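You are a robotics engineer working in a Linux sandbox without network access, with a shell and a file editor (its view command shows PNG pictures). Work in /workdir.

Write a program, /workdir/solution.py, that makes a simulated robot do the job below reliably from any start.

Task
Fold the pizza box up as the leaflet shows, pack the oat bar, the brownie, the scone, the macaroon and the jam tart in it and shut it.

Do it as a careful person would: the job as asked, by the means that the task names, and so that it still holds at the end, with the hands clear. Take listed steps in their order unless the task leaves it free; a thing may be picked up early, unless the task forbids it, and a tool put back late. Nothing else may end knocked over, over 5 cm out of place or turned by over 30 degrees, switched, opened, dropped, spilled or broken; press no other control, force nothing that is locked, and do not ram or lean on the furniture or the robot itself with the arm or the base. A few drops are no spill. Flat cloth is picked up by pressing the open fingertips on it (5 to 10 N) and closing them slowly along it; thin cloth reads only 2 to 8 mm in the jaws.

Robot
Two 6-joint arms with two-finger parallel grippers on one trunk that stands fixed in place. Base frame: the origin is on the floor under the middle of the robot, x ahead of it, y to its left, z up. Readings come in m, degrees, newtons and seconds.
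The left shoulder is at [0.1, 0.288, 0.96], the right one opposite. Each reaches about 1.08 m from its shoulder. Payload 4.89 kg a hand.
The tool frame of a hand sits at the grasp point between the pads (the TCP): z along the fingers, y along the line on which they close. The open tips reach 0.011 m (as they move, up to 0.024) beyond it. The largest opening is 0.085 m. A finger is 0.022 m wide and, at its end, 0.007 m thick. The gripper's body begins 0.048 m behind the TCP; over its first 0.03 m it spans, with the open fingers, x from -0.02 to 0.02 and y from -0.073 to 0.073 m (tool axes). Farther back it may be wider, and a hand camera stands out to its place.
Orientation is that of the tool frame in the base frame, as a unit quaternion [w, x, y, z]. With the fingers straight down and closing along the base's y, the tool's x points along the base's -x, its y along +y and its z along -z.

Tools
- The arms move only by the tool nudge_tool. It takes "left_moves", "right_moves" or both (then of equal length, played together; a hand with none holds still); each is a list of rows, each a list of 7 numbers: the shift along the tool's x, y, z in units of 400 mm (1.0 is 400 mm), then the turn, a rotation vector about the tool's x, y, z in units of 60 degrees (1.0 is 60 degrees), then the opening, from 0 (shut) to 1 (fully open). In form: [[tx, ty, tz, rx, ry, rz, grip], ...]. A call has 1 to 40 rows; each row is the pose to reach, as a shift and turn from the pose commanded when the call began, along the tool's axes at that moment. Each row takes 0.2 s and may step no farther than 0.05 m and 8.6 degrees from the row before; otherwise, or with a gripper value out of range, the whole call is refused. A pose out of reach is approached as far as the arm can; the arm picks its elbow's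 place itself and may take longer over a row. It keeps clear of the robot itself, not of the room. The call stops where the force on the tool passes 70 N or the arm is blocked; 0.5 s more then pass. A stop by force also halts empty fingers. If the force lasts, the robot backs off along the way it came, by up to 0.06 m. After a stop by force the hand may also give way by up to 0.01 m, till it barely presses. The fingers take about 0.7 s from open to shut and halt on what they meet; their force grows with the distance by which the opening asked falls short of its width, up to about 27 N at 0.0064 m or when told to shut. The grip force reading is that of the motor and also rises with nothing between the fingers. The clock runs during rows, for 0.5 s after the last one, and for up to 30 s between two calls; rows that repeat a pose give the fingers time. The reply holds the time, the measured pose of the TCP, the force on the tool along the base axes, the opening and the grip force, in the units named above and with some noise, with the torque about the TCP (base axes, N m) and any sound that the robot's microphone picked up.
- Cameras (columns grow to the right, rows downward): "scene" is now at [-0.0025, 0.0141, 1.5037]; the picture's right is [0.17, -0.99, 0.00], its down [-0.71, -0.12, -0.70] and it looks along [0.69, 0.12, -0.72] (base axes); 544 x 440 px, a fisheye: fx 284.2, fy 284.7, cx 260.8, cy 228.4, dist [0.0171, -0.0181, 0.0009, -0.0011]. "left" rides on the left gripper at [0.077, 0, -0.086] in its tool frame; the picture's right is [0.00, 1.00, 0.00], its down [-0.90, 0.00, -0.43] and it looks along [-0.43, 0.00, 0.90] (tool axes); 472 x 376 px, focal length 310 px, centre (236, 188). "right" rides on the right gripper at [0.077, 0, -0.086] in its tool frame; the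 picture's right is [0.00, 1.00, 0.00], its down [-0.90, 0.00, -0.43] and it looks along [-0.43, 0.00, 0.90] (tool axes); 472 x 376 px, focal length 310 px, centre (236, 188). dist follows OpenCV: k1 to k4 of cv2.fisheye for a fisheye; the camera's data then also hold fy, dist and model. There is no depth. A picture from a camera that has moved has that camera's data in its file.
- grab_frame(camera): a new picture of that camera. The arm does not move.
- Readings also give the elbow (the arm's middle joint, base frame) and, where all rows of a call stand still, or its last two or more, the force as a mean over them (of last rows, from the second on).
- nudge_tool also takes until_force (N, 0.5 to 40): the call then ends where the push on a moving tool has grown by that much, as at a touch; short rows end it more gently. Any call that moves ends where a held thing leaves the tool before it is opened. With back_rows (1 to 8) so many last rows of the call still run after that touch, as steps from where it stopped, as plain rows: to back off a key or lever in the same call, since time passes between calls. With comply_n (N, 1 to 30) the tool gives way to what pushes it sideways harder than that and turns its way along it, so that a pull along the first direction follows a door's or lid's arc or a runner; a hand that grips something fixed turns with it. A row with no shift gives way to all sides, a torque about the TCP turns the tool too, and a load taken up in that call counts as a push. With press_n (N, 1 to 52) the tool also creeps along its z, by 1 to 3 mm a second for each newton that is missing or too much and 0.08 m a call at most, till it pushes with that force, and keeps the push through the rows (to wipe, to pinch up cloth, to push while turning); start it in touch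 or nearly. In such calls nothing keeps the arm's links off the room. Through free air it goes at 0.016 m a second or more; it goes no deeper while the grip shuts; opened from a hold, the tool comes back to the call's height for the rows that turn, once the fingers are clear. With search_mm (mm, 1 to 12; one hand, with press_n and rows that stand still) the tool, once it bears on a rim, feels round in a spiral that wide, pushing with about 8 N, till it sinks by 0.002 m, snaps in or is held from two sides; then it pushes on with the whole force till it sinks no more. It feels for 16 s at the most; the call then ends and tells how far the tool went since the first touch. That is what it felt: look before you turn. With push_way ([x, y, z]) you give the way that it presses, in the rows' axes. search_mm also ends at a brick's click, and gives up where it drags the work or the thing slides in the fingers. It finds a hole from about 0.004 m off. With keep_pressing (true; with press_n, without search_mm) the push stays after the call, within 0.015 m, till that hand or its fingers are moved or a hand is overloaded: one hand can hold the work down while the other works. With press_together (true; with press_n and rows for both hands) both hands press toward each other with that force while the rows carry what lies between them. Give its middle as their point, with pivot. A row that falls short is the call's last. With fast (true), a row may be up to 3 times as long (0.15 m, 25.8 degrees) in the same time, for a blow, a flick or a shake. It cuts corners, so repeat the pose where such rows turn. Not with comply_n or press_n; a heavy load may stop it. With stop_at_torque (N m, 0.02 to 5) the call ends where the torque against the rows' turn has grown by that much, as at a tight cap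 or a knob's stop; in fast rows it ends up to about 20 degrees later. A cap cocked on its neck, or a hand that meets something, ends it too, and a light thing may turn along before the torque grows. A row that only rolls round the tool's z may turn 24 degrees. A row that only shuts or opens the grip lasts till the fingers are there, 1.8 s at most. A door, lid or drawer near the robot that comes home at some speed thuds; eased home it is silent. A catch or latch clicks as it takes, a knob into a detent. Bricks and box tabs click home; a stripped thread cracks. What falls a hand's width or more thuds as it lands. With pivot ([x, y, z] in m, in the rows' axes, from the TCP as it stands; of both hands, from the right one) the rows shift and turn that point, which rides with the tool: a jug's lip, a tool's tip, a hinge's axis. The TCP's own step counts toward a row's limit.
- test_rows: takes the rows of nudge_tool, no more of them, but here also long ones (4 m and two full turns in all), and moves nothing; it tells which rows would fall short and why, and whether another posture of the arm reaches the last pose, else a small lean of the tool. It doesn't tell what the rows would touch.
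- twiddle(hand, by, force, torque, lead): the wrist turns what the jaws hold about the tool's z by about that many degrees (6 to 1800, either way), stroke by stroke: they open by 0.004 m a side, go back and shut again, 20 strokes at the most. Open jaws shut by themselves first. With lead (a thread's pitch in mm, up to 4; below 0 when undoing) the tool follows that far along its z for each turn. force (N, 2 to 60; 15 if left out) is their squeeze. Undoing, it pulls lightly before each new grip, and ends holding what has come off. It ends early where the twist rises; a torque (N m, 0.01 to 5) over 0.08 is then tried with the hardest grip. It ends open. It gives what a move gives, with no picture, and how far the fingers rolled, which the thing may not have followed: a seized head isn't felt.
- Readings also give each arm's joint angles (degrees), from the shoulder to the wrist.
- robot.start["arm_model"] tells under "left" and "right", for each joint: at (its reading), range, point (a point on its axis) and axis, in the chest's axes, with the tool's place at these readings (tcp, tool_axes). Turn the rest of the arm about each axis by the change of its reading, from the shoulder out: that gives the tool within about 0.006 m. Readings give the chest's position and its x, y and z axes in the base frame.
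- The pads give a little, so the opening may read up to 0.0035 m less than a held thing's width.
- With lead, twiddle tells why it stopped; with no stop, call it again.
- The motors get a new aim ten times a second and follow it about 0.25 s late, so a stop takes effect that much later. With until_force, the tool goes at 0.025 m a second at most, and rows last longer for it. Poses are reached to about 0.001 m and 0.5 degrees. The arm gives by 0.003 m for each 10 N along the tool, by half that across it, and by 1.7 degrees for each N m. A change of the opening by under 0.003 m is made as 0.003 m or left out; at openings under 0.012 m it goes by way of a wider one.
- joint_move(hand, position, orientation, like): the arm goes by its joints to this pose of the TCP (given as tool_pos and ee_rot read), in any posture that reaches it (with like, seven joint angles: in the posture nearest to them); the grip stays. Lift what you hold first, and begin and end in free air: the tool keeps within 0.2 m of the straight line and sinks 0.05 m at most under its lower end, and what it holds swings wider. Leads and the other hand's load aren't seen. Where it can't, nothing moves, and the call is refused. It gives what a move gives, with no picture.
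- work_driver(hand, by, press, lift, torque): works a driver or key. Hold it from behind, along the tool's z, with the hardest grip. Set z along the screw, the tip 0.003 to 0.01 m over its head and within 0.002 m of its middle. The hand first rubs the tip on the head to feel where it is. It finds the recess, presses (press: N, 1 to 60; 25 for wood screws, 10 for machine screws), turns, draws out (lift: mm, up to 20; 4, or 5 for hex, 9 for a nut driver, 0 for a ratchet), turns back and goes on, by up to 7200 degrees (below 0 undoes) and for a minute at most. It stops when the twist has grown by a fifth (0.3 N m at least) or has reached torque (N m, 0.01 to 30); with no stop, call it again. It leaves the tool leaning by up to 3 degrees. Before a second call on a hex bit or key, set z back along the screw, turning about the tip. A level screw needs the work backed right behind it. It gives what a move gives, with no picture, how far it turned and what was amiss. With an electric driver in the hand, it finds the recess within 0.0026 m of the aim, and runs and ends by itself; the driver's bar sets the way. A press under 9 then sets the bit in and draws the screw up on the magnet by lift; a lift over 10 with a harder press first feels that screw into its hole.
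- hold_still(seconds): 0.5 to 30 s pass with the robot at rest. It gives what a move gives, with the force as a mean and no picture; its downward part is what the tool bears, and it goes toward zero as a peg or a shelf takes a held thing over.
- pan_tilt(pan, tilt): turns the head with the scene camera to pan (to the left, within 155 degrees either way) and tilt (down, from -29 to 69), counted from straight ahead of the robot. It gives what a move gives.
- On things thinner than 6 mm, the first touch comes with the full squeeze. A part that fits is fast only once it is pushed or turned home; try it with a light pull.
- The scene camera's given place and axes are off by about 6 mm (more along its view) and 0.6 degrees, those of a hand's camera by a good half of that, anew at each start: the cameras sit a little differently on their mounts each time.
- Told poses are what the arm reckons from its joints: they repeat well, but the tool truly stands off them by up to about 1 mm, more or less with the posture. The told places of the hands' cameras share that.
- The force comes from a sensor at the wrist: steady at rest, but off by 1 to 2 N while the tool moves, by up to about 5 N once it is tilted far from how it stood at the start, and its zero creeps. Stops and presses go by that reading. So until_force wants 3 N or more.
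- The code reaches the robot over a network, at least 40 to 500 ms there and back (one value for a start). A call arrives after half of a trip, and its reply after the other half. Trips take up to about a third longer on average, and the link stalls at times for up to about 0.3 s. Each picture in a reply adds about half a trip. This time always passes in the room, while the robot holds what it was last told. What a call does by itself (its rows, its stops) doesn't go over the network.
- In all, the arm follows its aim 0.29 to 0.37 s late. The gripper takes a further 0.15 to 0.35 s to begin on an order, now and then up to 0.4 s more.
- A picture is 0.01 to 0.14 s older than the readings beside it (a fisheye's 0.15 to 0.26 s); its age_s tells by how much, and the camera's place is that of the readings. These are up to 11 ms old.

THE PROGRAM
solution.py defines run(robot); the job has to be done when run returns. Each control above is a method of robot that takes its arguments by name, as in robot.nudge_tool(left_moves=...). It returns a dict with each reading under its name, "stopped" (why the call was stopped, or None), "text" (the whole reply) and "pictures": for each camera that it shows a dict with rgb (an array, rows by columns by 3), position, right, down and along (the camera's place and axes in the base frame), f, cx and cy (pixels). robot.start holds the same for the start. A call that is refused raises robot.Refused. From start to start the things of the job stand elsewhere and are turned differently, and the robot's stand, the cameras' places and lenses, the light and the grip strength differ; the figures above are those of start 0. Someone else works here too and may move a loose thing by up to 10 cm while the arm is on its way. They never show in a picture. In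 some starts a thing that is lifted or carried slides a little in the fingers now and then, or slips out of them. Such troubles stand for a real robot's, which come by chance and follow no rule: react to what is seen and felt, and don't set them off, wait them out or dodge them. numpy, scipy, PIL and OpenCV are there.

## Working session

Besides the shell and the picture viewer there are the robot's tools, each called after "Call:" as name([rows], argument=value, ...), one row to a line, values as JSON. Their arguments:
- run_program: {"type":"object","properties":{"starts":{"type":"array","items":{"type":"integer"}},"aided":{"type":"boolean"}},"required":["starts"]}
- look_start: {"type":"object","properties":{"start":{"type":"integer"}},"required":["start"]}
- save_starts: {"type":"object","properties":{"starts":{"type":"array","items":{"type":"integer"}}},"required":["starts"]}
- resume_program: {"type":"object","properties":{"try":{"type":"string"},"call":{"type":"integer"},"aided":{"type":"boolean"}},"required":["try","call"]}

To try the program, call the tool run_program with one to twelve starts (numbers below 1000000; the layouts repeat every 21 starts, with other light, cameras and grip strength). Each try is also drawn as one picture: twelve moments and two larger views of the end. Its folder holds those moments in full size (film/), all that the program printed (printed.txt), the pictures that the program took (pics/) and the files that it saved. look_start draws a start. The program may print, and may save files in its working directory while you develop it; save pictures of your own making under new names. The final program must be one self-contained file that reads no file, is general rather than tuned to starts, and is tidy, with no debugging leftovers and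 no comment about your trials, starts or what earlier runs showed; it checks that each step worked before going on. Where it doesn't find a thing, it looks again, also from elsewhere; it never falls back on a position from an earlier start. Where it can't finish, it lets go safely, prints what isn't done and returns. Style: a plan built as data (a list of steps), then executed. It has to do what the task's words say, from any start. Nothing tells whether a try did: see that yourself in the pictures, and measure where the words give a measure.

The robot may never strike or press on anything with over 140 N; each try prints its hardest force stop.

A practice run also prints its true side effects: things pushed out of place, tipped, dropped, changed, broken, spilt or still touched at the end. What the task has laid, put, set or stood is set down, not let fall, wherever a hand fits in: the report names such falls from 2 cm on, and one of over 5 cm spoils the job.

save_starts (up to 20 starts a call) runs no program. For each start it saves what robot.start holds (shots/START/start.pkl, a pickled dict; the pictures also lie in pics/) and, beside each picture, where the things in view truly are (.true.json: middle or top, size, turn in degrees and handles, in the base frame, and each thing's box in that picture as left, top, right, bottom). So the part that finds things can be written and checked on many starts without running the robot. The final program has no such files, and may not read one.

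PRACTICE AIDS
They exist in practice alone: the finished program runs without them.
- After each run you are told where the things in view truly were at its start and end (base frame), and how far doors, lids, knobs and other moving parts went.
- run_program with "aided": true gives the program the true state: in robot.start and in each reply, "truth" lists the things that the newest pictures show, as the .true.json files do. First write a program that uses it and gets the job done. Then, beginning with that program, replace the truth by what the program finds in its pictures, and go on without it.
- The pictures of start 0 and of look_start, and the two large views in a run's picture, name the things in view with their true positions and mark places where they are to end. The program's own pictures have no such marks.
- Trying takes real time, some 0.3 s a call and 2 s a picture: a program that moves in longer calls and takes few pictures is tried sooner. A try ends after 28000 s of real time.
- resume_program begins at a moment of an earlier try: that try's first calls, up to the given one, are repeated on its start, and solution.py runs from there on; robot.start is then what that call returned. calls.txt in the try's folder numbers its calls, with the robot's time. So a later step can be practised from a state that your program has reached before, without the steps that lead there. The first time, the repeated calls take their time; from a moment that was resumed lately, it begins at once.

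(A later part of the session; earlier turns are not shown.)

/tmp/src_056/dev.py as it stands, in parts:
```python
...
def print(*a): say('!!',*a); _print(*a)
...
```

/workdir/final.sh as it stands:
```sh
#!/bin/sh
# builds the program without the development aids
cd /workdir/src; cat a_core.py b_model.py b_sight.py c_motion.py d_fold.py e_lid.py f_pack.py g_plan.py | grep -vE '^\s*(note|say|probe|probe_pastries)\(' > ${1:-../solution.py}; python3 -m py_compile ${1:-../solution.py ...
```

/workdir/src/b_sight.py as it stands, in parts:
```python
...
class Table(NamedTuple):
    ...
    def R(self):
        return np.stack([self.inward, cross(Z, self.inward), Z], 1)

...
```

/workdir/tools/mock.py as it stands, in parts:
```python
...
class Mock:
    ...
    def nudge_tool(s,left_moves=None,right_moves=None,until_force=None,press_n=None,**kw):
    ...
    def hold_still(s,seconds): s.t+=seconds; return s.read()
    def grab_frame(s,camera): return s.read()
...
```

```bash
cd /workdir; cat > solution.py <<'E'
import numpy as np, math
from scipy.spatial.transform import Rotation
def run(robot):
    r=robot.start
    def show(tag,r): print(tag,r['t'],'L',r['left_tool_pos'],r['left_force'],'R',r['right_tool_pos'],r['right_force'],r['right_moment'],r['right_gripper_width'],r['stopped'])
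    show('start',r); print(r['text'][:1500])
    w,x,y,z=r['left_ee_rot']; R=Rotation.from_quat([x,y,z,w]).as_matrix()
    w,x,y,z=r['right_ee_rot']; print('right axes',Rotation.from_quat([x,y,z,w]).as_matrix().round(2).T.tolist(),'left',R.round(2).T.tolist())
    out=R[:,0]*[1,1,0]; out/=np.linalg.norm(out); out*=-np.sign(out[0]); Z=np.array([0,0,1.])
    P=lambda a:0.044*(out*math.cos(math.radians(a))+Z*math.sin(math.radians(a)))
    last=0
    for a in (3,6,9,12,15,18,21,25):
        r=robot.nudge_tool(left_moves=[[*(R.T@(P(a)-P(last))/0.4),0,0,0,0]]); last=a; show(a,r)
    robot.grab_frame(camera='left'); robot.grab_frame(camera='right'); robot.grab_frame(camera='scene')
E
```

```text
(no output)
```

Call:
resume_program(try="058_start433", call=49)

```text
start 433: the program ran to its end; ended at 135 s after 11 calls; force stops 0; side effects: bake box is still touched; picture: runs/059_start433/film.png
truly, at the start (base frame, m): pizza box middle [0.731, 0.084, 0.741], turned 179.0 degrees; oat bar middle [0.824, 0.495, 0.76], turned -34.0 degrees; pizza box inside top [0.731, 0.082, 0.743], turned 179.0 degrees; brownie middle [0.737, 0.544, 0.762], turned -114.0 degrees; scone middle [0.816, 0.404, 0.763], turned -100.0 degrees; macaroon middle [0.738, 0.444, 0.763], turned 150.0 degrees; jam tart middle [0.663, 0.49, 0.76], turned 150.0 degrees; pizza box right back ear middle [0.613, -0.036, 0.741], turned to 0.0 degrees (shut 90.0, open 0.0); pizza box right side middle [0.615, 0.085, 0.741], turned to 0.0 degrees (shut 90.0, open 0.0); pizza box right lid wing middle [0.622, -0.157, 0.741], turned to 0.0 degrees (shut 90.0, open 0.0); pizza box back wall middle [0.73, -0.038, 0.741], turned to -0.0 degrees (shut 90.0, open 0.0); pizza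 box lid middle [0.728, -0.155, 0.741], turned to 0.0 degrees (shut 90.0, open 0.0); pizza box right front ear middle [0.616, 0.208, 0.741], turned to -0.0 degrees (shut 90.0, open 0.0); pizza box lid flap middle [0.727, -0.267, 0.741], turned to 0.0 degrees (shut 90.0, open 0.0); pizza box left back ear middle [0.846, -0.039, 0.741], turned to 0.0 degrees (shut 90.0, open 0.0); pizza box front wall middle [0.733, 0.205, 0.741], turned to -0.0 degrees (shut 90.0, open 0.0)
truly, at the end (base frame, m): pizza box middle [0.734, 0.084, 0.741], turned 179.0 degrees; pizza box inside top [0.734, 0.082, 0.743], turned 179.0 degrees; scone middle [0.816, 0.404, 0.763], turned -100.0 degrees; macaroon middle [0.738, 0.444, 0.763], turned 150.0 degrees; pizza box right side middle [0.617, 0.085, 0.741], turned to 0.0 degrees (shut 90.0, open 0.0); pizza box right front ear middle [0.619, 0.208, 0.742], turned to 0.0 degrees (shut 90.0, open 0.0); pizza box left side middle [0.851, 0.082, 0.741], turned to 0.1 degrees (shut 90.0, open 0.0); pizza box front wall middle [0.736, 0.205, 0.741], turned to 0.0 degrees (shut 90.0, open 0.0); pizza box back wall middle [0.732, -0.038, 0.741], turned to 0.1 degrees (shut 90.0, open 0.0); pizza box wall top middle [0.736, 0.234, 0.742], turned to -0.0 degrees (shut 90.0, open 0.0); pizza box left front ear middle [0.852, 0.205, 0.742], turned to 0.0 degrees (shut 90.0, open 0.0); pizza box inner wall middle [0.736, 0.262, 0.742], turned to -0.0 degrees (shut 90.0, open 0.0); pizza box right back ear middle [0.616, -0.036, 0.742], turned to 0.1 degrees (shut 90.0, open 0.0); leaflet middle [0.949, 0.059, 0.888], turned -95.0 degrees; pizza box lid middle [0.731, -0.155, 0.742], turned to -0.1 degrees (shut 90.0, open 0.0); pizza box left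 lid wing middle [0.837, -0.159, 0.742], turned to 0.0 degrees (shut 90.0, open 0.0)
truly, parts that move: pizza box right back ear turns from 90 (shut) to 0 (open) degrees: 0 at the start, 0 to 0.1 on the way, 0.1 at the end; pizza box right side turns from 90 (shut) to 0 (open) degrees: 0 at the start, 0 to 12.1 on the way, 0 at the end; pizza box right lid wing turns from 90 (shut) to 0 (open) degrees: 0 at the start, 0 to 0 on the way, 0 at the end; pizza box back wall turns from 90 (shut) to 0 (open) degrees: -0 at the start, -0 to 0.1 on the way, 0.1 at the end; pizza box lid turns from 90 (shut) to 0 (open) degrees: 0 at the start, -0.1 to 0 on the way, -0.1 at the end; pizza box right front ear turns from 90 (shut) to 0 (open) degrees: -0 at the start, -0 to -0 on the way, 0 at the end; pizza box lid flap turns from 90 (shut) to 0 (open) degrees: 0 at the start, 0 to 0 on the way, 0 at the end; pizza box left back ear turns from 90 (shut) to 0 (open) degrees: 0 at the start, 0 to 0.1 on the way, 0.1 at the end
start 123.8 L [0.5808, 0.1358, 0.7642] [-16.3, 2.2, 7.5] R [0.7509, 0.0959, 0.7663] [-4.4, -3.3, 39.0] [0.09, 0.53, -0.01] 0.0449 None
t: 123.8
left_tool_pos: [0.5808, 0.1358, 0.7642]
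left_ee_rot: [-0.01, 0.006, 1.0, 0.002]
left_force: [-16.3, 2.2, 7.5]
left_mean force: [-16.47, 2.41, 7.21]
left_moment: [0.15, 0.21, 0.03]
left_gripper_width: 0.0
left_finger_force: 26.7
left_joint angles: [15.5, 34.0, 0.0, 107.1, 139.8, 89.9, 14.8]
left_elbow: [0.2871, 0.3499, 1.3118]
right_tool_pos: [0.7509, 0.0959, 0.7663]
right_ee_rot: [0.174, -0.609, 0.761, 0.141]
right_force: [-4.4, -3.3, 39.0]
right_mean force: [-4.45, -3.46, 39.02]
right_still pressing with: 40
right_moment: [0.09, 0.53, -0.01]
right_gripper_width: 0.0449
right_finger_force: 9.1
right_joint angles: [21.8, 58.0, 0.0, 67.7, 140.9, 68.8, -52.7]
right_elbow: [0.392, -0.2801, 1.185]
left joints allow a turn about the tool's z of: [190.0, -160.0]
chest position: [-0.0013, -0.0004, 0.96]
chest axes: [[1.0, 0.0, 0.0015], [0.0, 1.0, 0.0002], [-0.0015, -0.0002, 1.0]]
head pan, tilt: [6.8, 44.9]
right axes [[-0.2, -0.88, -0.44], [-0.98, 0.22, 0.0], [0.09, 0.43, -0.9]] left [[-1.0, 0.01, 0.02], [0.01, 1.0, 0.0], [-0.02, 0.0, -1.0]]
3 124.9 L [0.5816, 0.1356, 0.7642] [-14.1, 2.0, 2.2] R [0.7513, 0.096, 0.7663] [-3.8, -3.3, 39.1] [0.12, 0.49, -0.05] 0.0449 None
6 126.0 L [0.5821, 0.1358, 0.7665] [-12.6, 2.0, -0.6] R [0.7514, 0.096, 0.7662] [-3.9, -3.2, 39.3] [0.09, 0.48, -0.07] 0.0449 None
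9 127.2 L [0.5821, 0.1357, 0.7685] [-11.4, 2.2, -1.6] R [0.7514, 0.096, 0.7662] [-3.9, -3.1, 39.0] [0.08, 0.42, -0.09] 0.0449 None
12 128.3 L [0.5825, 0.1358, 0.7701] [-11.1, 1.8, -1.6] R [0.7517, 0.0961, 0.7661] [-3.8, -3.1, 39.0] [0.08, 0.43, -0.08] 0.0449 None
15 129.4 L [0.5833, 0.1359, 0.7723] [-11.6, 1.8, -2.4] R [0.7519, 0.0961, 0.7661] [-3.2, -2.8, 39.1] [0.1, 0.38, -0.1] 0.0449 None
18 130.6 L [0.5837, 0.1356, 0.7749] [-10.2, 1.5, -3.2] R [0.7519, 0.0961, 0.7661] [-3.3, -2.8, 39.2] [0.08, 0.34, -0.14] 0.0449 None
21 131.7 L [0.5847, 0.1353, 0.777] [-12.4, 0.2, -1.6] R [0.7521, 0.0961, 0.7661] [-2.9, -2.4, 38.8] [0.09, 0.27, -0.16] 0.0449 None
25 132.9 L [0.5896, 0.1352, 0.782] [-0.1, -0.1, -1.0] R [0.7521, 0.0962, 0.7661] [-3.2, -2.5, 38.8] [0.1, 0.29, -0.17] 0.0449 None
```

```bash
cd /workdir; cat > solution.py <<'E'
def run(robot):
    print(robot.start['text'][:1800])
    for _ in range(2):
        r=robot.hold_still(seconds=0.5); print(r['right_tool_pos'],r['right_force'],r['left_tool_pos'],r['left_force'])
    robot.grab_frame(camera='left'); robot.grab_frame(camera='right'); robot.grab_frame(camera='scene')
E
```

```text
(no output)
```

Call:
resume_program(try="058_start433", call=51)

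```text
start 433: the program ran to its end; ended at 137 s after 5 calls; force stops 1, the hardest at 70 N; side effects: bake box is still touched; picture: runs/060_start433/film.png
truly, at the start (base frame, m): pizza box middle [0.731, 0.084, 0.741], turned 179.0 degrees; oat bar middle [0.824, 0.495, 0.76], turned -34.0 degrees; pizza box inside top [0.731, 0.082, 0.743], turned 179.0 degrees; brownie middle [0.737, 0.544, 0.762], turned -114.0 degrees; scone middle [0.816, 0.404, 0.763], turned -100.0 degrees; macaroon middle [0.738, 0.444, 0.763], turned 150.0 degrees; jam tart middle [0.663, 0.49, 0.76], turned 150.0 degrees; pizza box right back ear middle [0.613, -0.036, 0.741], turned to 0.0 degrees (shut 90.0, open 0.0); pizza box right side middle [0.615, 0.085, 0.741], turned to 0.0 degrees (shut 90.0, open 0.0); pizza box right lid wing middle [0.622, -0.157, 0.741], turned to 0.0 degrees (shut 90.0, open 0.0); pizza box back wall middle [0.73, -0.038, 0.741], turned to -0.0 degrees (shut 90.0, open 0.0); pizza box lid middle [0.728, -0.155, 0.741], turned to 0.0 degrees (shut 90.0, open 0.0); pizza box right front ear middle [0.616, 0.208, 0.741], turned to -0.0 degrees (shut 90.0, open 0.0); pizza box lid flap middle [0.727, -0.267, 0.741], turned to 0.0 degrees (shut 90.0, open 0.0); pizza box left back ear middle [0.846, -0.039, 0.741], turned to 0.0 degrees (shut 90.0, open 0.0); pizza box front wall middle [0.733, 0.205, 0.741], turned to -0.0 degrees (shut 90.0, open 0.0)
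truly, at the end (base frame, m): pizza box middle [0.735, 0.083, 0.741], turned 179.0 degrees; pizza box inside top [0.735, 0.082, 0.743], turned 179.0 degrees; brownie middle [0.737, 0.544, 0.762], turned -114.0 degrees; scone middle [0.816, 0.404, 0.763], turned -100.0 degrees; macaroon middle [0.738, 0.444, 0.763], turned 150.0 degrees; jam tart middle [0.663, 0.49, 0.76], turned 150.0 degrees; pizza box left side middle [0.851, 0.081, 0.742], turned to 0.1 degrees (shut 90.0, open 0.0); pizza box right side middle [0.618, 0.085, 0.742], turned to 1.0 degrees (shut 90.0, open 0.0); pizza box front wall middle [0.737, 0.205, 0.742], turned to 0.0 degrees (shut 90.0, open 0.0); pizza box right front ear middle [0.62, 0.208, 0.742], turned to 0.1 degrees (shut 90.0, open 0.0); pizza box back wall middle [0.733, -0.038, 0.742], turned to 0.0 degrees (shut 90.0, open 0.0); pizza box wall top middle [0.737, 0.233, 0.742], turned to -0.0 degrees (shut 90.0, open 0.0); pizza box left front ear middle [0.853, 0.204, 0.742], turned to 0.1 degrees (shut 90.0, open 0.0); pizza box inner wall middle [0.738, 0.261, 0.742], turned to -0.0 degrees (shut 90.0, open 0.0); pizza box right back ear middle [0.616, -0.036, 0.742], turned to 0.1 degrees (shut 90.0, open 0.0); leaflet middle [0.949, 0.059, 0.888], turned -95.0 degrees
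truly, parts that move: pizza box right back ear turns from 90 (shut) to 0 (open) degrees: 0 at the start, 0 to 0.1 on the way, 0.1 at the end; pizza box right side turns from 90 (shut) to 0 (open) degrees: 0 at the start, 0 to 1.1 on the way, 1 at the end; pizza box right lid wing turns from 90 (shut) to 0 (open) degrees: 0 at the start, 0 to 0 on the way, 0 at the end; pizza box back wall turns from 90 (shut) to 0 (open) degrees: -0 at the start, -0 to 0.1 on the way, 0 at the end; pizza box lid turns from 90 (shut) to 0 (open) degrees: 0 at the start, -0.1 to 0 on the way, -0.1 at the end; pizza box right front ear turns from 90 (shut) to 0 (open) degrees: -0 at the start, -0 to 0.1 on the way, 0.1 at the end; pizza box lid flap turns from 90 (shut) to 0 (open) degrees: 0 at the start, 0 to 0 on the way, 0 at the end; pizza box left back ear turns from 90 (shut) to 0 (open) degrees: 0 at the start, 0 to 0 on the way, 0 at the end
t: 132.2
left_tool_pos: [0.5694, 0.1352, 0.8187]
left_ee_rot: [0.0, 0.006, 1.0, -0.003]
left_force: [-0.4, -0.1, -0.7]
left_moment: [0.0, -0.04, -0.02]
left_gripper_width: 0.0
left_finger_force: 30.0
left_joint angles: [15.8, 26.8, 0.0, 108.4, 135.3, 89.7, 15.2]
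left_elbow: [0.2429, 0.3611, 1.3389]
right_tool_pos: [0.7527, 0.0952, 0.7672]
right_ee_rot: [0.174, -0.609, 0.761, 0.139]
right_force: [-0.6, -1.3, 4.6]
right_moment: [0.07, -0.06, -0.08]
right_gripper_width: 0.0422
right_finger_force: 0.1
right_joint angles: [21.8, 57.8, 0.0, 67.8, 140.8, 69.0, -52.6]
right_elbow: [0.3911, -0.28, 1.187]
left joints allow a turn about the tool's z of: [190.0, -160.0]
chest position: [-0.0002, 0.0001, 0.9599]
chest axes: [[1.0, 0.0, 0.0001], [0.0, 1.0, 0.0], [-0.0001, 0.0, 1.0]]
head pan, tilt: [6.8, 44.9]
stops so far: 1, the hardest at 70 N
[0.7527, 0.0952, 0.7672] [-0.3, -1.4, 4.7] [0.5694, 0.1352, 0.8187] [-0.4, -0.4, -0.5]
[0.7527, 0.0952, 0.7672] [-0.2, -1.5, 4.5] [0.5694, 0.1352, 0.8187] [0.0, -0.3, -0.5]
```

```bash
cd /workdir; ./final.sh; awk '/== stand the front/,/== bring/' runs/056_start371/trace.txt | cut -c1-230 | grep -v "hold_still\|grab_frame"; echo; awk '/== stand the front/,/== bring/' runs/056_start377/trace.txt | cut -c1-230 | grep -v "hold_still\|grab_frame" | sed -n '14,50p'
```

```text
== stand the front wall up
192 515.1 left let_go<hold<together n3  p[0.5071, -0.4416, 0.7765] F[0.6, -0.1, -1.5] w0.042 g0.0 oF[-0.0, 1.0, -0.0] stopped in row 3 (left hand): the held thing left the tool; the commanded pose is now the measured one 
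193 516.5 left let_go<hold n3  p[0.5078, -0.4422, 0.8058] F[0.7, -0.1, -1.0] w0.042 g0.1 oF[-1.0, 1.0, -0.0]  
194 517.8 left rise<let_go<hold n2  p[0.5081, -0.4425, 0.8416] F[0.3, 0.1, -1.4] w0.042 g0.0 oF[-1.0, 1.0, -0.0]  
195 522.5 left park<make_way<hold<together n19  p[0.3304, 0.1513, 1.04] F[0.0, -0.1, 0.1] w0.042 g0.0 oF[-0.0, 1.0, -1.0]  
196 528.1 right join<travel<hold<together n19  p[0.4809, -0.496, 0.8536] F[1.4, -0.5, -2.3] w0.0428 g0.2 oF[0.0, 0.0, -1.0]  
197 532.4 right hold<together<lift_edge<raise_front n17 {'until_force': 8} p[0.482, -0.4974, 0.7712] F[1.7, 0.1, -1.9] w0.0428 g0.1 oF[0.0, -0.0, -1.0]  
198 534.9 right press<hold<together<lift_edge n8 {'press_n': 40, 'keep_pressing': True} p[0.4835, -0.4974, 0.7667] F[-4.3, -3.7, 39.9] w0.0449 g11.1 oF[0.0, -0.0, -1.0]  
199 539.9 left join<travel<look<together n16  p[0.5341, -0.3386, 0.8775] F[0.7, -0.1, -2.0] w0.0852 g0.1 oF[-4.0, -4.0, 40.0]  
     true {'fbe': 91}
     look 22 left ok moved [-0.5  0.5] err [0.7 0.3] 0.0 
202 544.1 left join<travel<together<lift_edge n8  p[0.6486, -0.331, 0.8459] F[-0.3, 0.1, -0.2] w0.0 g34.0 oF[-4.0, -3.0, 40.0]  
203 545.7 left lift_edge<raise_front n3  p[0.649, -0.3319, 0.7716] F[-0.3, -0.2, 0.5] w0.0 g34.1 oF[-4.0, -3.0, 40.0]  
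204 548.8 left lift_edge<raise_front n11 {'until_force': 4} p[0.649, -0.3325, 0.7645] F[-0.2, 0.4, 1.2] w0.0 g33.8 oF[-3.0, -3.0, 40.0] stopped in row 11 (left hand): the force on the tool changed by as much as was asked; the comm
205 550.9 left lift_edge<raise_front n2  p[0.6484, -0.3317, 0.7645] F[0.5, 0.1, 0.2] w0.0 g33.4 oF[-4.0, -3.0, 40.0]  
206 554.1 left lift_edge<raise_front n16 {'until_force': 4} p[0.6428, -0.3373, 0.7644] F[0.3, 1.6, 0.3] w0.0 g31.7 oF[-3.0, -3.0, 40.0] stopped in row 12 (left hand): the force on the tool changed by as much as was asked; the comm
207 555.9 left lift_edge<raise_front n5  p[0.6428, -0.3376, 0.7645] F[6.7, 7.5, 2.3] w0.0 g31.9 oF[-4.0, -3.0, 40.0]  
208 557.6 left lift_edge<raise_front n4  p[0.6427, -0.3377, 0.7645] F[8.9, 10.8, 2.3] w0.0 g31.7 oF[-4.0, -3.0, 40.0]  
209 559.5 left along_arc<lift_edge<raise_front n5  p[0.6406, -0.3398, 0.7815] F[9.9, 13.0, 1.9] w0.0 g31.5 oF[-4.0, -4.0, 40.0]  
   # pried inner wall left 9.6 15.0
210 563.0 left along_arc<lift_edge<raise_front n13  p[0.6299, -0.3507, 0.803] F[7.3, 13.9, 11.4] w0.0 g32.4 oF[-4.0, -4.0, 39.0]  
   # lifted 17.5
211 564.2 left lift_edge<raise_front n2  p[0.6428, -0.3375, 0.8003] F[0.4, 0.0, -0.9] w0.0 g33.9 oF[-4.0, -4.0, 40.0]  
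212 565.5 left rise<lift_edge<raise_front n2  p[0.6432, -0.3374, 0.8414] F[0.3, 0.2, 0.1] w0.0 g34.1 oF[-4.0, -3.0, 40.0]  
213 567.3 right let_go<hold<together n3  p[0.4823, -0.4968, 0.7863] F[1.0, 0.1, -2.5] w0.042 g0.1 oF[0.0, 0.0, -1.0] stopped in row 3 (right hand): the held thing left the tool; the commanded pose is now the measured one 
214 568.8 right let_go<hold n3  p[0.4819, -0.4966, 0.8066] F[1.6, -0.9, -2.5] w0.042 g0.2 oF[0.0, 0.0, -0.0]  
215 570.1 right rise<let_go<hold n2  p[0.4818, -0.4966, 0.8422] F[1.3, -0.5, -2.6] w0.042 g0.1 oF[-0.0, 0.0, -0.0]  
216 573.7 right join<travel<hold<together n14  p[0.4755, -0.5127, 0.853] F[-1.1, 0.5, -0.6] w0.042 g0.0 oF[0.0, 1.0, 0.0]  
217 578.0 right hold<together<raise_front n17 {'until_force': 8} p[0.4755, -0.5125, 0.7723] F[-1.1, 0.6, -0.2] w0.042 g0.2 oF[-0.0, 0.0, -0.0]  
218 580.5 right press<hold<together<raise_front n8 {'press_n': 40, 'keep_pressing': True} p[0.4761, -0.5131, 0.7668] F[-2.3, 4.0, 38.7] w0.0444 g8.8 oF[0.0, 0.0, -0.0]  
219 584.8 left join<travel<look<together n16  p[0.4821, -0.3586, 0.906] F[0.9, -0.3, -2.6] w0.0852 g0.1 oF[-2.0, 4.0, 39.0]  
     look 23 left ok moved [ 0.1 -0.2] err [0.8 0.1] -0.1 
222 590.8 left join<travel<together<raise_front n17  p[0.6485, -0.3243, 0.8476] F[0.6, -0.2, -1.6] w0.0 g33.9 oF[-2.0, 4.0, 38.0]  
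223 592.5 left raise_front n4  p[0.648, -0.3245, 0.7672] F[1.0, 0.5, -1.3] w0.0 g33.4 oF[-2.0, 3.0, 39.0]  
224 601.4 left raise_front n40  p[0.5367, -0.4373, 0.829] F[3.9, 3.6, 2.2] w0.0 g33.6 oF[-2.0, 3.0, 38.0]  
225 602.8 left raise_front n3  p[0.5289, -0.4447, 0.8265] F[2.1, 2.0, 2.5] w0.0 g33.4 oF[-2.0, 3.0, 38.0]  
   # front left 4.9
226 605.9 left raise_front n11  p[0.6181, -0.3553, 0.8619] F[0.0, 0.2, -1.8] w0.0 g34.0 oF[-2.0, 3.0, 38.0]  
227 607.0 left rise<raise_front n1  p[0.6178, -0.3554, 0.8623] F[0.0, 0.1, -2.1] w0.0 g33.8 oF[-3.0, 3.0, 38.0]  
== roll the front wall over its ears and lock it
228 609.0 right let_go<hold<together n3  p[0.4752, -0.5126, 0.7878] F[-1.1, 0.4, -0.4] w0.042 g0.1 oF[0.0, 0.0, -2.0] stopped in row 3 (right hand): the held thing left the tool; the commanded pose is now the measured one 
229 610.5 right let_go<hold n3  p[0.4747, -0.5125, 0.8069] F[-1.1, 0.9, -0.9] w0.042 g0.0 oF[1.0, 0.0, -2.0]  
230 611.8 right rise<let_go<hold n2  p[0.4748, -0.5122, 0.842] F[-0.8, 0.2, -0.3] w0.042 g0.0 oF[0.0, 0.0, -2.0]  
231 614.0 right park<make_way<hold<together n7  p[0.3878, -0.61, 1.0398] F[-0.1, 0.4, -0.6] w0.042 g0.0 oF[0.0, 0.0, -1.0]  
232 619.0 left join<travel<hold<together n20  p[0.4741, -0.496, 0.8521] F[0.6, 0.1, -0.3] w0.0432 g0.0 oF[0.0, 1.0, -1.0]  
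233 624.1 left hold<together<roll_wall n17 {'until_force': 8} p[0.4742, -0.4958, 0.7718] F[0.8, -0.4, -0.2] w0.0432 g0.1 oF[0.0, 1.0, -1.0]  
234 626.5 left press<hold<together<roll_wall n8 {'press_n': 40, 'keep_pressing': True} p[0.4735, -0.4962, 0.7666] F[-3.6, 7.5, 39.3] w0.0444 g9.6 oF[0.0, 1.0, -1.0]  
235 636.7 right join<travel<look<together n40  p[0.4871, -0.4676, 0.9887] F[0.4, 0.1, -1.6] w0.0852 g0.0 oF[-4.0, 8.0, 39.0]  
236 638.0 right join<travel<look<together n2  p[0.5124, -0.4259, 0.9448] F[0.9, -0.4, -1.8] w0.0852 g0.0 oF[-4.0, 6.0, 39.0]  
     true {'fw': 50, 'wt': 14}
     look 24 right ok moved [ 0.3 -1.8] err [ 0.1 -0.7] -0.1 
239 648.7 right join<travel<together<roll_wall n40  p[0.6555, -0.3883, 0.8752] F[-0.4, 1.1, 0.6] w0.0399 g0.0 oF[-3.0, 7.0, 40.0]  
240 650.2 right join<travel<together<roll_wall n3  p[0.6662, -0.3855, 0.8698] F[-0.4, 0.9, 0.8] w0.0399 g0.1 oF[-3.0, 6.0, 39.0]  
241 655.0 right roll_wall n20  p[0.5922, -0.4597, 0.836] F[-0.2, 3.1, 4.6] w0.0405 g0.0 oF[-3.0, 6.0, 39.0]  
242 659.7 right roll_wall n19  p[0.5869, -0.4668, 0.7976] F[6.3, 8.8, 17.3] w0.0456 g9.7 oF[-3.0, 1.0, 38.0]  
243 762.2 right roll_wall n26  p[0.5946, -0.4599, 0.7951] F[-1.2, 0.9, 9.2] w0.0352 g22.4 oF[-1.0, 2.0, 38.0]  
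244 763.9 right roll_wall n4  p[0.5933, -0.4604, 0.7874] F[-7.5, 0.2, 22.6] w0.0348 g19.3 oF[-0.0, 2.0, 38.0]  
245 769.7 right grip<roll_wall n1  p[0.5934, -0.4598, 0.7844] F[-5.0, 0.3, 15.8] w0.0352 g18.4 oF[0.0, 2.0, 38.0]  
   # rolled right 0.04 0.0352 [-5.   0.3 15.8]
246 772.5 right grip<roll_wall n1  p[0.5938, -0.4607, 0.7868] F[0.0, 1.4, 6.8] w0.0393 g1.5 oF[-0.0, 2.0, 38.0]  
247 773.9 right rise<roll_wall n3  p[0.5938, -0.4586, 0.8424] F[0.3, 1.3, 0.6] w0.0348 g0.1 oF[-0.0, 2.0, 38.0]  
!! roll the front wall over its ears and lock it: the inner wall did not roll over
248 775.5 left let_go<withdraw n3  p[0.4743, -0.4956, 0.7734] F[0.1, 0.0, 0.0] w0.0408 g0.0 oF[0.0, 1.0, 1.0] stopped in row 3 (left hand): the held thing left the tool; the commanded pose is now the measured one 
249 776.9 left let_go<withdraw n3  p[0.4743, -0.4965, 0.8068] F[0.2, -0.5, -0.7] w0.0423 g0.1 oF[0.0, 1.0, 1.0]  
250 778.2 left rise<let_go<withdraw n2  p[0.4745, -0.4961, 0.8418] F[-0.2, 0.5, -0.5] w0.0423 g0.0 oF[0.0, 2.0, 1.0]  
251 783.7 left park<find_again n23  p[0.3296, 0.1517, 1.2395] F[-0.6, 0.5, -1.9] w0.0423 g0.1 oF[0.0, 1.0, 1.0]  
252 787.8 right park<find_again n16  p[0.3276, -0.6879, 1.24] F[0.2, 0.8, 0.2] w0.0343 g0.0 oF[-0.0, 0.0, -1.0]  
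253 789.1 pan_tilt head_view<clear_view<find_again
256 796.1 right clear_view<find_again n18  p[0.426, -0.3204, 1.2393] F[0.1, 0.5, 0.0] w0.0343 g0.0 oF[-0.0, 1.0, 0.0]  
   # again 0.099 [ 0.    -0.005  0.   ] 0.0
259 804.7 right join<travel<look<find_again n28  p[0.4819, -0.4883, 0.9615] F[-1.0, 0.7, 0.5] w0.0852 g0.0 oF[-0.0, 1.0, 0.0]  
     true {'fw': 52, 'iw': 52}
     look 27 right ok moved [-0.3 -0.1] err [0.8 0.3] -0.0 {'fw': 52, 'wt': 22, 'iw': 44}
262 808.3 right park<make_way<hold<together n3  p[0.4265, -0.5184, 1.0406] F[0.1, 1.0, 0.0] w0.0852 g0.1 oF[-0.0, 0.0, 0.0]  
263 813.8 left join<travel<hold<together n23  p[0.4702, -0.4991, 0.8517] F[0.7, -0.2, -0.7] w0.0423 g0.1 oF[-0.0, 1.0, -0.0]  
264 818.1 left hold<together<roll_wall n17 {'until_force': 8} p[0.4707, -0.4988, 0.7709] F[0.1, -0.3, -0.3] w0.0423 g0.1 oF[-0.0, 1.0, 0.0]  
265 820.5 left press<hold<together<roll_wall n8 {'press_n': 40, 'keep_pressing': True} p[0.4702, -0.4994, 0.7655] F[-3.9, 9.5, 40.4] w0.0449 g8.8 oF[-1.0, 1.0, 0.0]  
266 823.2 right join<travel<look<together n3  p[0.4694, -0.5033, 0.9615] F[-0.8, 0.5, -0.3] w0.0852 g0.1 oF[-4.0, 9.0, 41.0]  
     look 28 right ok moved [ 0.  -0.3] err [0.4 0.5] -0.4 
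269 832.8 right join<travel<together<roll_wall n35  p[0.6642, -0.3901, 0.868] F[-1.1, 1.3, 1.0] w0.0399 g0.1 oF[-3.0, 7.0, 40.0]  
270 837.7 right roll_wall n20  p[0.5895, -0.4644, 0.8349] F[0.0, 2.4, 2.0] w0.0399 g0.1 oF[-2.0, 5.0, 40.0]  
271 842.4 right roll_wall n19  p[0.5813, -0.4724, 0.7965] F[-5.6, 3.3, 17.5] w0.0423 g6.2 oF[-1.0, 4.0, 40.0]  
272 851.2 right roll_wall n26  p[0.5904, -0.4646, 0.7928] F[-2.2, -4.0, 1.7] w0.0145 g11.2 oF[-2.0, 5.0, 40.0]  
273 853.2 right roll_wall n4  p[0.5908, -0.4636, 0.7817] F[-1.3, 0.5, 1.6] w0.0124 g4.8 oF[-1.0, 5.0, 40.0] stopped in row 4 (right hand): the held thing left the tool; the commanded pose is now the measured one 
274 854.5 right roll_wall n2  p[0.591, -0.4635, 0.7812] F[-2.3, -1.2, 4.6] w0.0121 g3.1 oF[-1.0, 4.0, 40.0]  
275 856.8 right grip<roll_wall n1  p[0.5918, -0.4626, 0.7802] F[0.8, -0.2, 4.4] w0.0092 g34.6 oF[-2.0, 4.0, 40.0]  
   # rolled right 0.04 0.0092 [ 0.8 -0.2  4.4]
276 858.3 left let_go<click_home<roll_wall n3  p[0.4703, -0.4987, 0.7727] F[1.2, 0.2, -0.7] w0.0423 g0.0 oF[0.0, 1.0, 4.0] stopped in row 3 (left hand): the held thing left the tool; the commanded pose is now the measured one 
277 859.8 left let_go<click_home n3  p[0.4703, -0.4986, 0.8052] F[0.7, -0.1, -0.6] w0.0423 g0.1 oF[-1.0, 1.0, 2.0]  
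278 861.0 left rise<let_go<click_home n2  p[0.4709, -0.4993, 0.8422] F[0.9, 0.4, -0.6] w0.0423 g0.1 oF[-0.0, 2.0, 1.0]  
279 864.7 left join<click_home<roll_wall n14  p[0.5067, -0.3766, 0.8653] F[0.5, 0.5, 0.2] w0.0 g31.0 oF[-0.0, 1.0, 2.0]  
280 866.2 left click_home<roll_wall n3  p[0.5064, -0.3768, 0.8229] F[0.1, 0.5, 0.4] w0.0 g30.2 oF[-1.0, 1.0, 2.0]  
281 868.5 right grip<click_home<roll_wall n3  p[0.5909, -0.4618, 0.7809] F[0.1, 1.3, 1.1] w0.0092 g33.9 oF[0.0, 1.0, 0.0]  
282 871.0 left press<click_home<roll_wall n8 {'press_n': 30, 'keep_pressing': True} p[0.5065, -0.3769, 0.8188] F[-4.4, 8.3, 30.1] w0.0 g32.2 oF[3.0, -2.0, -4.0]  
   # top 0 30 0.0035 0.0092 0
283 872.5 right grip<click_home<roll_wall n3  p[0.5915, -0.4625, 0.78] F[2.7, -1.8, -3.7] w0.0092 g34.3 oF[-4.0, 8.0, 30.0]  
284 875.0 left press<click_home<roll_wall n8 {'press_n': 50, 'keep_pressing': True} p[0.5066, -0.3772, 0.8182] F[-8.5, 14.3, 49.3] w0.0 g31.8 oF[4.0, -3.0, -5.0]  
   # top 0 50 0.0029 0.0092 0
285 877.3 right grip<click_home<roll_wall n3  p[0.591, -0.4626, 0.7809] F[-0.1, 1.0, 1.6] w0.0109 g0.1 oF[-9.0, 8.0, 48.0]  ['heard: click, click']
286 879.0 left click_home<roll_wall n4  p[0.5066, -0.3764, 0.8353] F[0.2, 0.2, 0.1] w0.0 g30.7 oF[-0.0, 1.0, 2.0]  
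287 881.5 right grip<roll_wall n1  p[0.5907, -0.4623, 0.7811] F[-0.4, 1.1, 1.1] w0.034 g0.0 oF[0.0, 0.0, 0.0]  
288 883.0 right rise<roll_wall n3  p[0.591, -0.4619, 0.8446] F[-0.4, 1.9, 1.3] w0.034 g0.1 oF[0.0, 0.0, 0.0]  
== bring the lid within reach of both hands

176 469.8 left lift_edge<raise_front n11 {'until_force': 4} p[0.7302, -0.1771, 0.7637] F[-0.2, -0.2, 2.7] w0.0 g23.2 oF[-3.0, -0.0, 40.0] stopped in row 9 (left hand): the force on the tool changed by as much as was asked; the com
177 470.9 left lift_edge<raise_front n2  p[0.7297, -0.1768, 0.7641] F[-0.2, -0.3, 1.7] w0.0 g23.1 oF[-3.0, -0.0, 40.0]  
178 474.0 left lift_edge<raise_front n16 {'until_force': 4} p[0.7247, -0.1826, 0.7637] F[-0.6, 0.3, 1.3] w0.0 g19.4 oF[-3.0, -0.0, 40.0] stopped in row 12 (left hand): the force on the tool changed by as much as was asked; the com
179 475.7 left lift_edge<raise_front n5  p[0.7244, -0.1828, 0.7638] F[7.9, 6.4, 2.3] w0.0 g19.1 oF[-4.0, -1.0, 40.0]  
180 477.2 left lift_edge<raise_front n4  p[0.7244, -0.183, 0.7638] F[9.7, 10.0, 2.5] w0.0 g19.1 oF[-4.0, -1.0, 40.0]  
181 478.9 left along_arc<lift_edge<raise_front n5  p[0.7223, -0.185, 0.7818] F[10.6, 10.3, 2.4] w0.0 g18.9 oF[-4.0, -2.0, 40.0]  
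   # pried inner wall left 10.5 14.0
182 482.3 left along_arc<lift_edge<raise_front n13  p[0.7122, -0.1953, 0.8022] F[8.0, 11.4, 11.3] w0.0 g19.4 oF[-4.0, -2.0, 40.0]  
   # lifted 15.9
183 483.4 left lift_edge<raise_front n2  p[0.7248, -0.1827, 0.8008] F[-0.5, -0.4, 0.3] w0.0 g23.1 oF[-5.0, -2.0, 41.0]  
184 484.6 left rise<lift_edge<raise_front n2  p[0.7248, -0.1824, 0.842] F[0.0, -0.4, -0.1] w0.0 g23.3 oF[-4.0, -2.0, 39.0]  
185 487.8 left join<travel<look<together n9  p[0.5818, -0.3174, 0.9576] F[-0.4, 0.2, 0.3] w0.0852 g0.1 oF[-4.0, -2.0, 40.0]  
     look 22 left ok moved [-0.7 -1.5] err [ 0.6 -0.7] -0.4 
188 493.2 left join<travel<together<raise_front n16  p[0.7256, -0.1676, 0.8477] F[-1.6, -0.5, 0.4] w0.0 g23.9 oF[-4.0, -2.0, 40.0]  
189 494.8 left raise_front n4  p[0.7255, -0.1666, 0.7682] F[-0.8, 0.6, 0.6] w0.0 g23.3 oF[-4.0, -1.0, 40.0]  
190 503.5 left raise_front n40  p[0.6125, -0.2794, 0.8285] F[1.0, 4.3, 4.2] w0.0 g23.7 oF[-4.0, -1.0, 40.0]  
191 504.8 left raise_front n3  p[0.6057, -0.2865, 0.8257] F[0.3, 2.0, 3.6] w0.0 g23.4 oF[-4.0, -2.0, 40.0]  
   # front left 4.5
192 507.8 left raise_front n11  p[0.6945, -0.1976, 0.8623] F[-1.3, 0.1, 0.1] w0.0 g23.3 oF[-4.0, -1.0, 40.0]  
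193 508.7 left rise<raise_front n1  p[0.6944, -0.1978, 0.8623] F[-1.5, 0.0, 0.3] w0.0 g23.8 oF[-3.0, -0.0, 40.0]  
== roll the front wall over its ears and lock it
194 510.6 right let_go<hold<together n3  p[0.5512, -0.3507, 0.7864] F[0.0, -1.3, -0.2] w0.0425 g0.1 oF[-1.0, 0.0, 0.0] stopped in row 3 (right hand): the held thing left the tool; the commanded pose is now the measured one 
195 512.0 right let_go<hold n3  p[0.5519, -0.3512, 0.8067] F[-0.3, -1.2, -0.7] w0.0425 g0.0 oF[-1.0, 0.0, 0.0]  
196 513.1 right rise<let_go<hold n2  p[0.5525, -0.3516, 0.842] F[0.1, -1.4, -0.3] w0.0425 g0.0 oF[-1.0, 0.0, -0.0]  
197 516.4 right park<make_way<hold<together n13  p[0.3278, -0.6875, 1.0407] F[0.2, -0.2, 0.1] w0.0425 g0.0 oF[-2.0, 1.0, 1.0]  
198 522.9 left join<travel<hold<together n24  p[0.5257, -0.3437, 0.8516] F[-0.9, -1.0, 0.5] w0.0425 g0.0 oF[0.0, -0.0, 0.0]  
199 527.1 left hold<together<roll_wall n17 {'until_force': 8} p[0.5258, -0.3439, 0.7701] F[-0.9, -1.2, 0.5] w0.0425 g0.0 oF[-0.0, -0.0, 0.0]  
200 529.4 left press<hold<together<roll_wall n8 {'press_n': 40, 'keep_pressing': True} p[0.526, -0.3451, 0.766] F[-3.3, 4.7, 40.4] w0.0461 g9.2 oF[0.0, -0.0, 0.0]  
201 536.6 right join<travel<look<together n26  p[0.551, -0.2824, 0.9515] F[0.0, -0.3, 0.7] w0.0852 g0.0 oF[-3.0, 4.0, 40.0]  
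     true {'fw': 50, 'wt': 17}
     look 23 right ok moved [-0.9 -0.8] err [-0.7 -1.1] 0.1 
204 545.3 right join<travel<together<roll_wall n32  p[0.7433, -0.2253, 0.8676] F[0.1, -0.5, 0.1] w0.0396 g0.0 oF[-4.0, 3.0, 41.0]  
205 550.0 right roll_wall n20  p[0.6689, -0.2992, 0.8355] F[1.1, 0.4, 2.2] w0.0401 g0.0 oF[-3.0, 3.0, 41.0]  
206 554.6 right roll_wall n19  p[0.6592, -0.3062, 0.7967] F[-5.8, 4.2, 17.4] w0.048 g12.6 oF[-1.0, 3.0, 40.0]  
207 562.3 right roll_wall n26  p[0.669, -0.2999, 0.7929] F[-1.0, -3.8, 3.3] w0.0149 g7.6 oF[-2.0, 4.0, 40.0]  
208 564.4 right roll_wall n4  p[0.6695, -0.2992, 0.7814] F[-1.7, 0.1, 2.0] w0.0132 g4.8 oF[-2.0, 3.0, 40.0] stopped in row 4 (right hand): the held thing left the tool; the commanded pose is now the measured one 
209 565.7 right roll_wall n2  p[0.67, -0.2989, 0.78] F[-3.3, -2.0, 4.3] w0.0125 g3.3 oF[-2.0, 3.0, 40.0]  
```

```bash
cd /workdir; for r in 056_start371 058_start423 058_start440; do echo $r; ls runs/$r/film | tr '\n' ' '; awk '{if(p&&$2-p>14)print $0, $2-p; p=$2}' runs/$r/calls.txt; done; grep -n "true" runs/056_start371/trace.txt | head -30; for r in runs/05[456]_start*; do echo "$(basename $r) $(grep -E '^[0-9]+ [0-9.]+ (left|right) roll_wall n(1[0-9]|2[0-9]) ' $r/trace.txt | sed -E 's/^[0-9]+ [0-9.]+ (.)[a-z]+ roll_wall n[0-9]+  p\[[^]]*\] /\1/; s/ oF.*//' | tr '\n' '|') $(grep '# rolled' $r/trace.txt | cut -c12-24)"; done
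```

```text
056_start371
00_0s.png 01_67s.png 02_123s.png 03_253s.png 04_493s.png 05_762s.png 06_991s.png 07_1222s.png 08_1539s.png 09_1735s.png 10_1789s.png 11_1959s.png 243 762.2 s nudge_tool 102.5
058_start423
00_0s.png 01_40s.png 02_119s.png 03_202s.png 04_419s.png 05_701s.png 06_894s.png 07_1105s.png 08_1347s.png 09_1451s.png 10_1575s.png 11_1689s.png 218 673.4 s nudge_tool 102.3
058_start440
00_0s.png 01_38s.png 02_109s.png 03_180s.png 04_291s.png 05_665s.png 06_782s.png 07_1084s.png 08_1244s.png 09_1332s.png 10_1474s.png 11_1586s.png 217 665.5 s nudge_tool 106.7
80:     true {'ns': 28}
91:     true {'ns': 82}
141:     true {'fs': 25}
152:     true {'fs': 81}
186:     true {'ffe': 88}
208:     true {'nfe': 88}
223:     true {'nbe': 90}
245:     true {'fbe': 91}
289:     true {'fw': 50, 'wt': 14}
317:     true {'fw': 52, 'iw': 52}
355:     true {'fw': 89, 'wt': 88, 'iw': 91, 'ns': 89, 'nfe': 90, 'fs': 89}
370:     true {'wt': 86, 'iw': 93}
380:     true {'ffe': 90}
439:     true {'nwg': 30}
450:     true {'nwg': 89}
530:     true {'fwg': 3}
548:     true {'fwg': 27}
559:     true {'fwg': 93}
578:     true {'flap': 24}
589:     true {'flap': 71}
612:     true {'wt': 84, 'iw': 95}
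644:     true {'bw': 35}
654:     true {'wt': 82, 'iw': 97}
876:     true {'bw': 34, 'lid': -1, 'nbe': 90, 'fbe': 90}
893:     true {'fw': 90, 'bw': 90, 'lid': 54}
902:     true {'fw': 90, 'lid': 70}
916:     true {'lid': 88, 'flap': 92}
923:     true {'lid': 92}
054_start212 lF[-1.5, 1.7, 2.2] w0.0403 g0.1|lF[-5.4, 1.1, 20.5] w0.0473 g17.7|lF[3.6, -5.5, 0.9] w0.0143 g8.5|  left 0.04 0.
054_start213 rF[0.7, 1.6, 1.6] w0.0404 g0.1|rF[-10.5, 2.2, 23.3] w0.0472 g17.1|rF[-2.2, -4.1, 1.9] w0.0149 g9.0|  right 0.04 0
054_start214 lF[-1.2, 1.9, 2.7] w0.0407 g0.1|lF[-9.5, 2.1, 25.4] w0.0444 g16.0|lF[1.9, -1.7, 9.6] w0.0136 g5.6|  left 0.04 0.
054_start220 lF[1.6, 1.8, 3.1] w0.0409 g0.0|lF[3.2, 2.1, 16.8] w0.0476 g12.2|lF[2.8, -2.6, 4.4] w0.0151 g9.4|  left -0.02 0
054_start222 lF[2.0, 1.7, 1.7] w0.0405 g0.1|lF[3.3, -4.1, 17.7] w0.0485 g15.5|lF[1.5, -7.7, -0.3] w0.0139 g7.9|  left -0.02 0
054_start223 lF[0.7, 2.0, 1.6] w0.0403 g0.1|lF[0.7, 2.9, 16.8] w0.0481 g14.1|lF[-0.6, -4.5, -0.1] w0.0159 g10.1|  left -0.02 0
054_start224 rF[-0.3, 2.3, 2.5] w0.0408 g0.3|rF[3.7, 7.9, 13.5] w0.0463 g7.0|rF[0.6, -1.8, 9.5] w0.0348 g18.0|rF[0.7, 1.5, 0.1] w0.04 g0.1|rF[-5.6, -0.3, 13.1] w0.0421 g5.6|rF[-5.7, -5.3, -0.7] w0.0143 g7.0|  right 0.04 0
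 right 0.04 0
054_start225 lF[-0.6, 1.5, 3.3] w0.0399 g0.1|lF[-4.7, -5.5, 13.0] w0.0507 g9.9|lF[0.4, -0.8, 5.2] w0.0285 g1.0|lF[1.1, -9.8, 0.0] w0.0153 g8.3|  left 0.04 0.
054_start226 rF[1.7, 1.6, 0.8] w0.04 g0.2|rF[-7.4, 0.8, 12.9] w0.046 g14.3|rF[-0.3, 0.0, 1.9] w0.0213 g1.5|rF[-5.9, -5.0, -1.1] w0.0132 g5.6|  right 0.04 0
054_start227 lF[0.5, 2.7, 1.5] w0.0403 g0.0|lF[-5.9, 2.0, 16.3] w0.0504 g14.3|lF[2.5, -0.5, 2.5] w0.0151 g10.6|  left 0.04 0.
054_start228 lF[-1.8, 1.6, 4.5] w0.0405 g0.1|lF[-7.2, 3.2, 21.4] w0.0464 g13.7|lF[1.8, -1.5, 10.8] w0.0135 g7.5|  left 0.04 0.
054_start229 lF[-0.4, 1.3, 2.3] w0.0408 g0.0|lF[-6.6, 3.6, 21.8] w0.0488 g17.2|lF[4.0, 2.3, 11.0] w0.0148 g8.7|  left 0.04 0.
055_start315 lF[-0.3, 2.0, 2.3] w0.0408 g0.0|lF[-4.4, 1.4, 11.4] w0.0444 g6.4|lF[0.9, -5.3, 0.2] w0.0141 g6.1|  left 0.04 0.
055_start316 lF[0.8, 1.8, 2.9] w0.0404 g0.1|lF[1.8, -3.3, 18.8] w0.046 g14.9|lF[0.9, -7.2, -0.5] w0.014 g9.1|  left -0.02 0
055_start318 rF[0.7, 2.3, 2.0] w0.0402 g0.0|rF[-10.2, 3.2, 26.7] w0.0452 g19.5|rF[-1.9, -4.6, 3.8] w0.0133 g4.9|  right 0.04 0
055_start320 lF[0.6, 1.9, 2.4] w0.04 g0.0|lF[-10.0, 4.3, 27.5] w0.0449 g18.0|lF[3.3, -1.1, 6.2] w0.014 g11.1|  left 0.04 0.
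055_start322 lF[-0.9, 1.8, 1.6] w0.04 g0.0|lF[0.4, 2.5, 23.3] w0.0464 g17.4|lF[-0.2, -1.0, 3.2] w0.0128 g3.6|  left -0.02 0
055_start329 rF[1.1, 2.4, 2.0] w0.0403 g0.2|rF[1.1, 1.9, 10.4] w0.041 g3.3|rF[-12.4, -7.4, 19.3] w0.0317 g26.8|  right 0.04 0
055_start331 rF[1.1, 2.0, 3.1] w0.0405 g0.0|rF[-3.7, 5.2, 17.1] w0.048 g15.1|rF[-2.4, -2.1, 2.6] w0.016 g10.4|  right 0.04 0
055_start335 rF[1.1, 1.5, 2.2] w0.0409 g0.0|rF[-7.6, 0.4, 15.3] w0.0508 g11.5|rF[-3.6, -5.0, 1.1] w0.0155 g8.3|  right 0.04 0
055_start339 rF[0.3, 2.6, 3.1] w0.04 g0.1|rF[-4.1, 6.0, 19.9] w0.0444 g13.1|rF[-0.4, -0.9, 4.7] w0.0144 g12.5|  right 0.04 0
055_start350  
055_start352 rF[1.2, 0.2, 2.6] w0.0408 g0.0|rF[-11.1, -1.2, 17.6] w0.048 g13.6|rF[-0.3, -0.1, 3.5] w0.038 g3.2|rF[-5.6, -5.5, 0.4] w0.0147 g7.7|  right 0.04 0
055_start356 rF[1.6, 1.4, 1.3] w0.0395 g0.0|rF[-10.3, 2.2, 24.0] w0.0467 g19.2|rF[-2.4, -3.0, 1.6] w0.0137 g7.7|  right 0.04 0
056_start360 rF[1.1, 1.3, 1.6] w0.0408 g0.1|rF[-6.9, 3.6, 21.4] w0.046 g16.1|rF[-2.2, -4.7, 3.0] w0.0136 g7.0|  right 0.04 0
056_start363 lF[1.8, 1.2, 2.2] w0.0403 g0.0|lF[1.0, 1.4, 20.2] w0.0455 g14.6|lF[1.5, 0.1, 7.3] w0.0149 g11.7|  left -0.02 0
056_start365 lF[-0.9, 2.1, 1.6] w0.04 g0.0|lF[-7.4, 3.6, 19.9] w0.0464 g12.5|lF[2.2, -3.1, 3.0] w0.016 g12.1|  left 0.04 0.
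056_start366 lF[-0.1, 1.3, 2.2] w0.0409 g0.0|lF[3.4, 1.1, 17.6] w0.0473 g14.2|lF[3.2, -5.9, 3.5] w0.0139 g6.6|  left -0.02 0
056_start368 lF[2.0, 0.5, 2.7] w0.0403 g0.1|lF[-7.0, 3.1, 24.2] w0.0449 g16.0|lF[2.1, -0.6, 14.8] w0.0149 g14.3|  left 0.04 0.
056_start369 lF[0.7, 2.7, 1.2] w0.0405 g0.1|lF[-0.2, 3.9, 23.6] w0.0475 g19.8|lF[-3.1, 2.8, 12.0] w0.014 g7.8|  left -0.02 0
056_start371 rF[-0.2, 3.1, 4.6] w0.0405 g0.0|rF[6.3, 8.8, 17.3] w0.0456 g9.7|rF[-1.2, 0.9, 9.2] w0.0352 g22.4|rF[0.0, 2.4, 2.0] w0.0399 g0.1|rF[-5.6, 3.3, 17.5] w0.0423 g6.2|rF[-2.2, -4.0, 1.7] w0.0145 g11.2|  right 0.04 0
 right 0.04 0
056_start372 lF[0.1, 1.6, 3.0] w0.0408 g0.1|lF[-8.8, 4.9, 26.0] w0.0443 g16.0|lF[2.8, -0.4, 9.5] w0.0135 g7.7|  left 0.04 0.
056_start373 rF[1.3, 1.1, 2.1] w0.0408 g0.0|rF[-4.8, 3.5, 19.5] w0.0468 g14.6|rF[-1.9, -3.1, 3.7] w0.0148 g8.1|  right 0.04 0
056_start377 rF[1.1, 0.4, 2.2] w0.0401 g0.0|rF[-5.8, 4.2, 17.4] w0.048 g12.6|rF[-1.0, -3.8, 3.3] w0.0149 g7.6|  right 0.04 0
056_start392 rF[2.5, 1.7, 1.7] w0.0403 g0.0|rF[-4.1, 6.6, 23.1] w0.0455 g16.5|rF[0.6, -3.9, 2.4] w0.0139 g9.4|  right 0.04 0
056_start413 rF[2.1, 1.7, 2.8] w0.0399 g0.1|rF[-3.2, 5.3, 22.9] w0.0452 g14.7|rF[1.8, -4.5, 2.8] w0.0141 g7.3|  right 0.04 0
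```

```bash
cd /workdir; python3 - <<'E'
import cv2,numpy as np
ims=[cv2.imread(f) for f in('runs/056_start371/film/05_762s.png','runs/058_start440/film/05_665s.png')]
print([i.shape for i in ims])
cv2.imwrite('view/a.png',np.vstack([cv2.resize(i,None,fx=1400/i.shape[1],fy=1400/i.shape[1],interpolation=cv2.INTER_CUBIC) for i in ims]))
E
```

```text
[(400, 640, 3), (400, 640, 3)]
```

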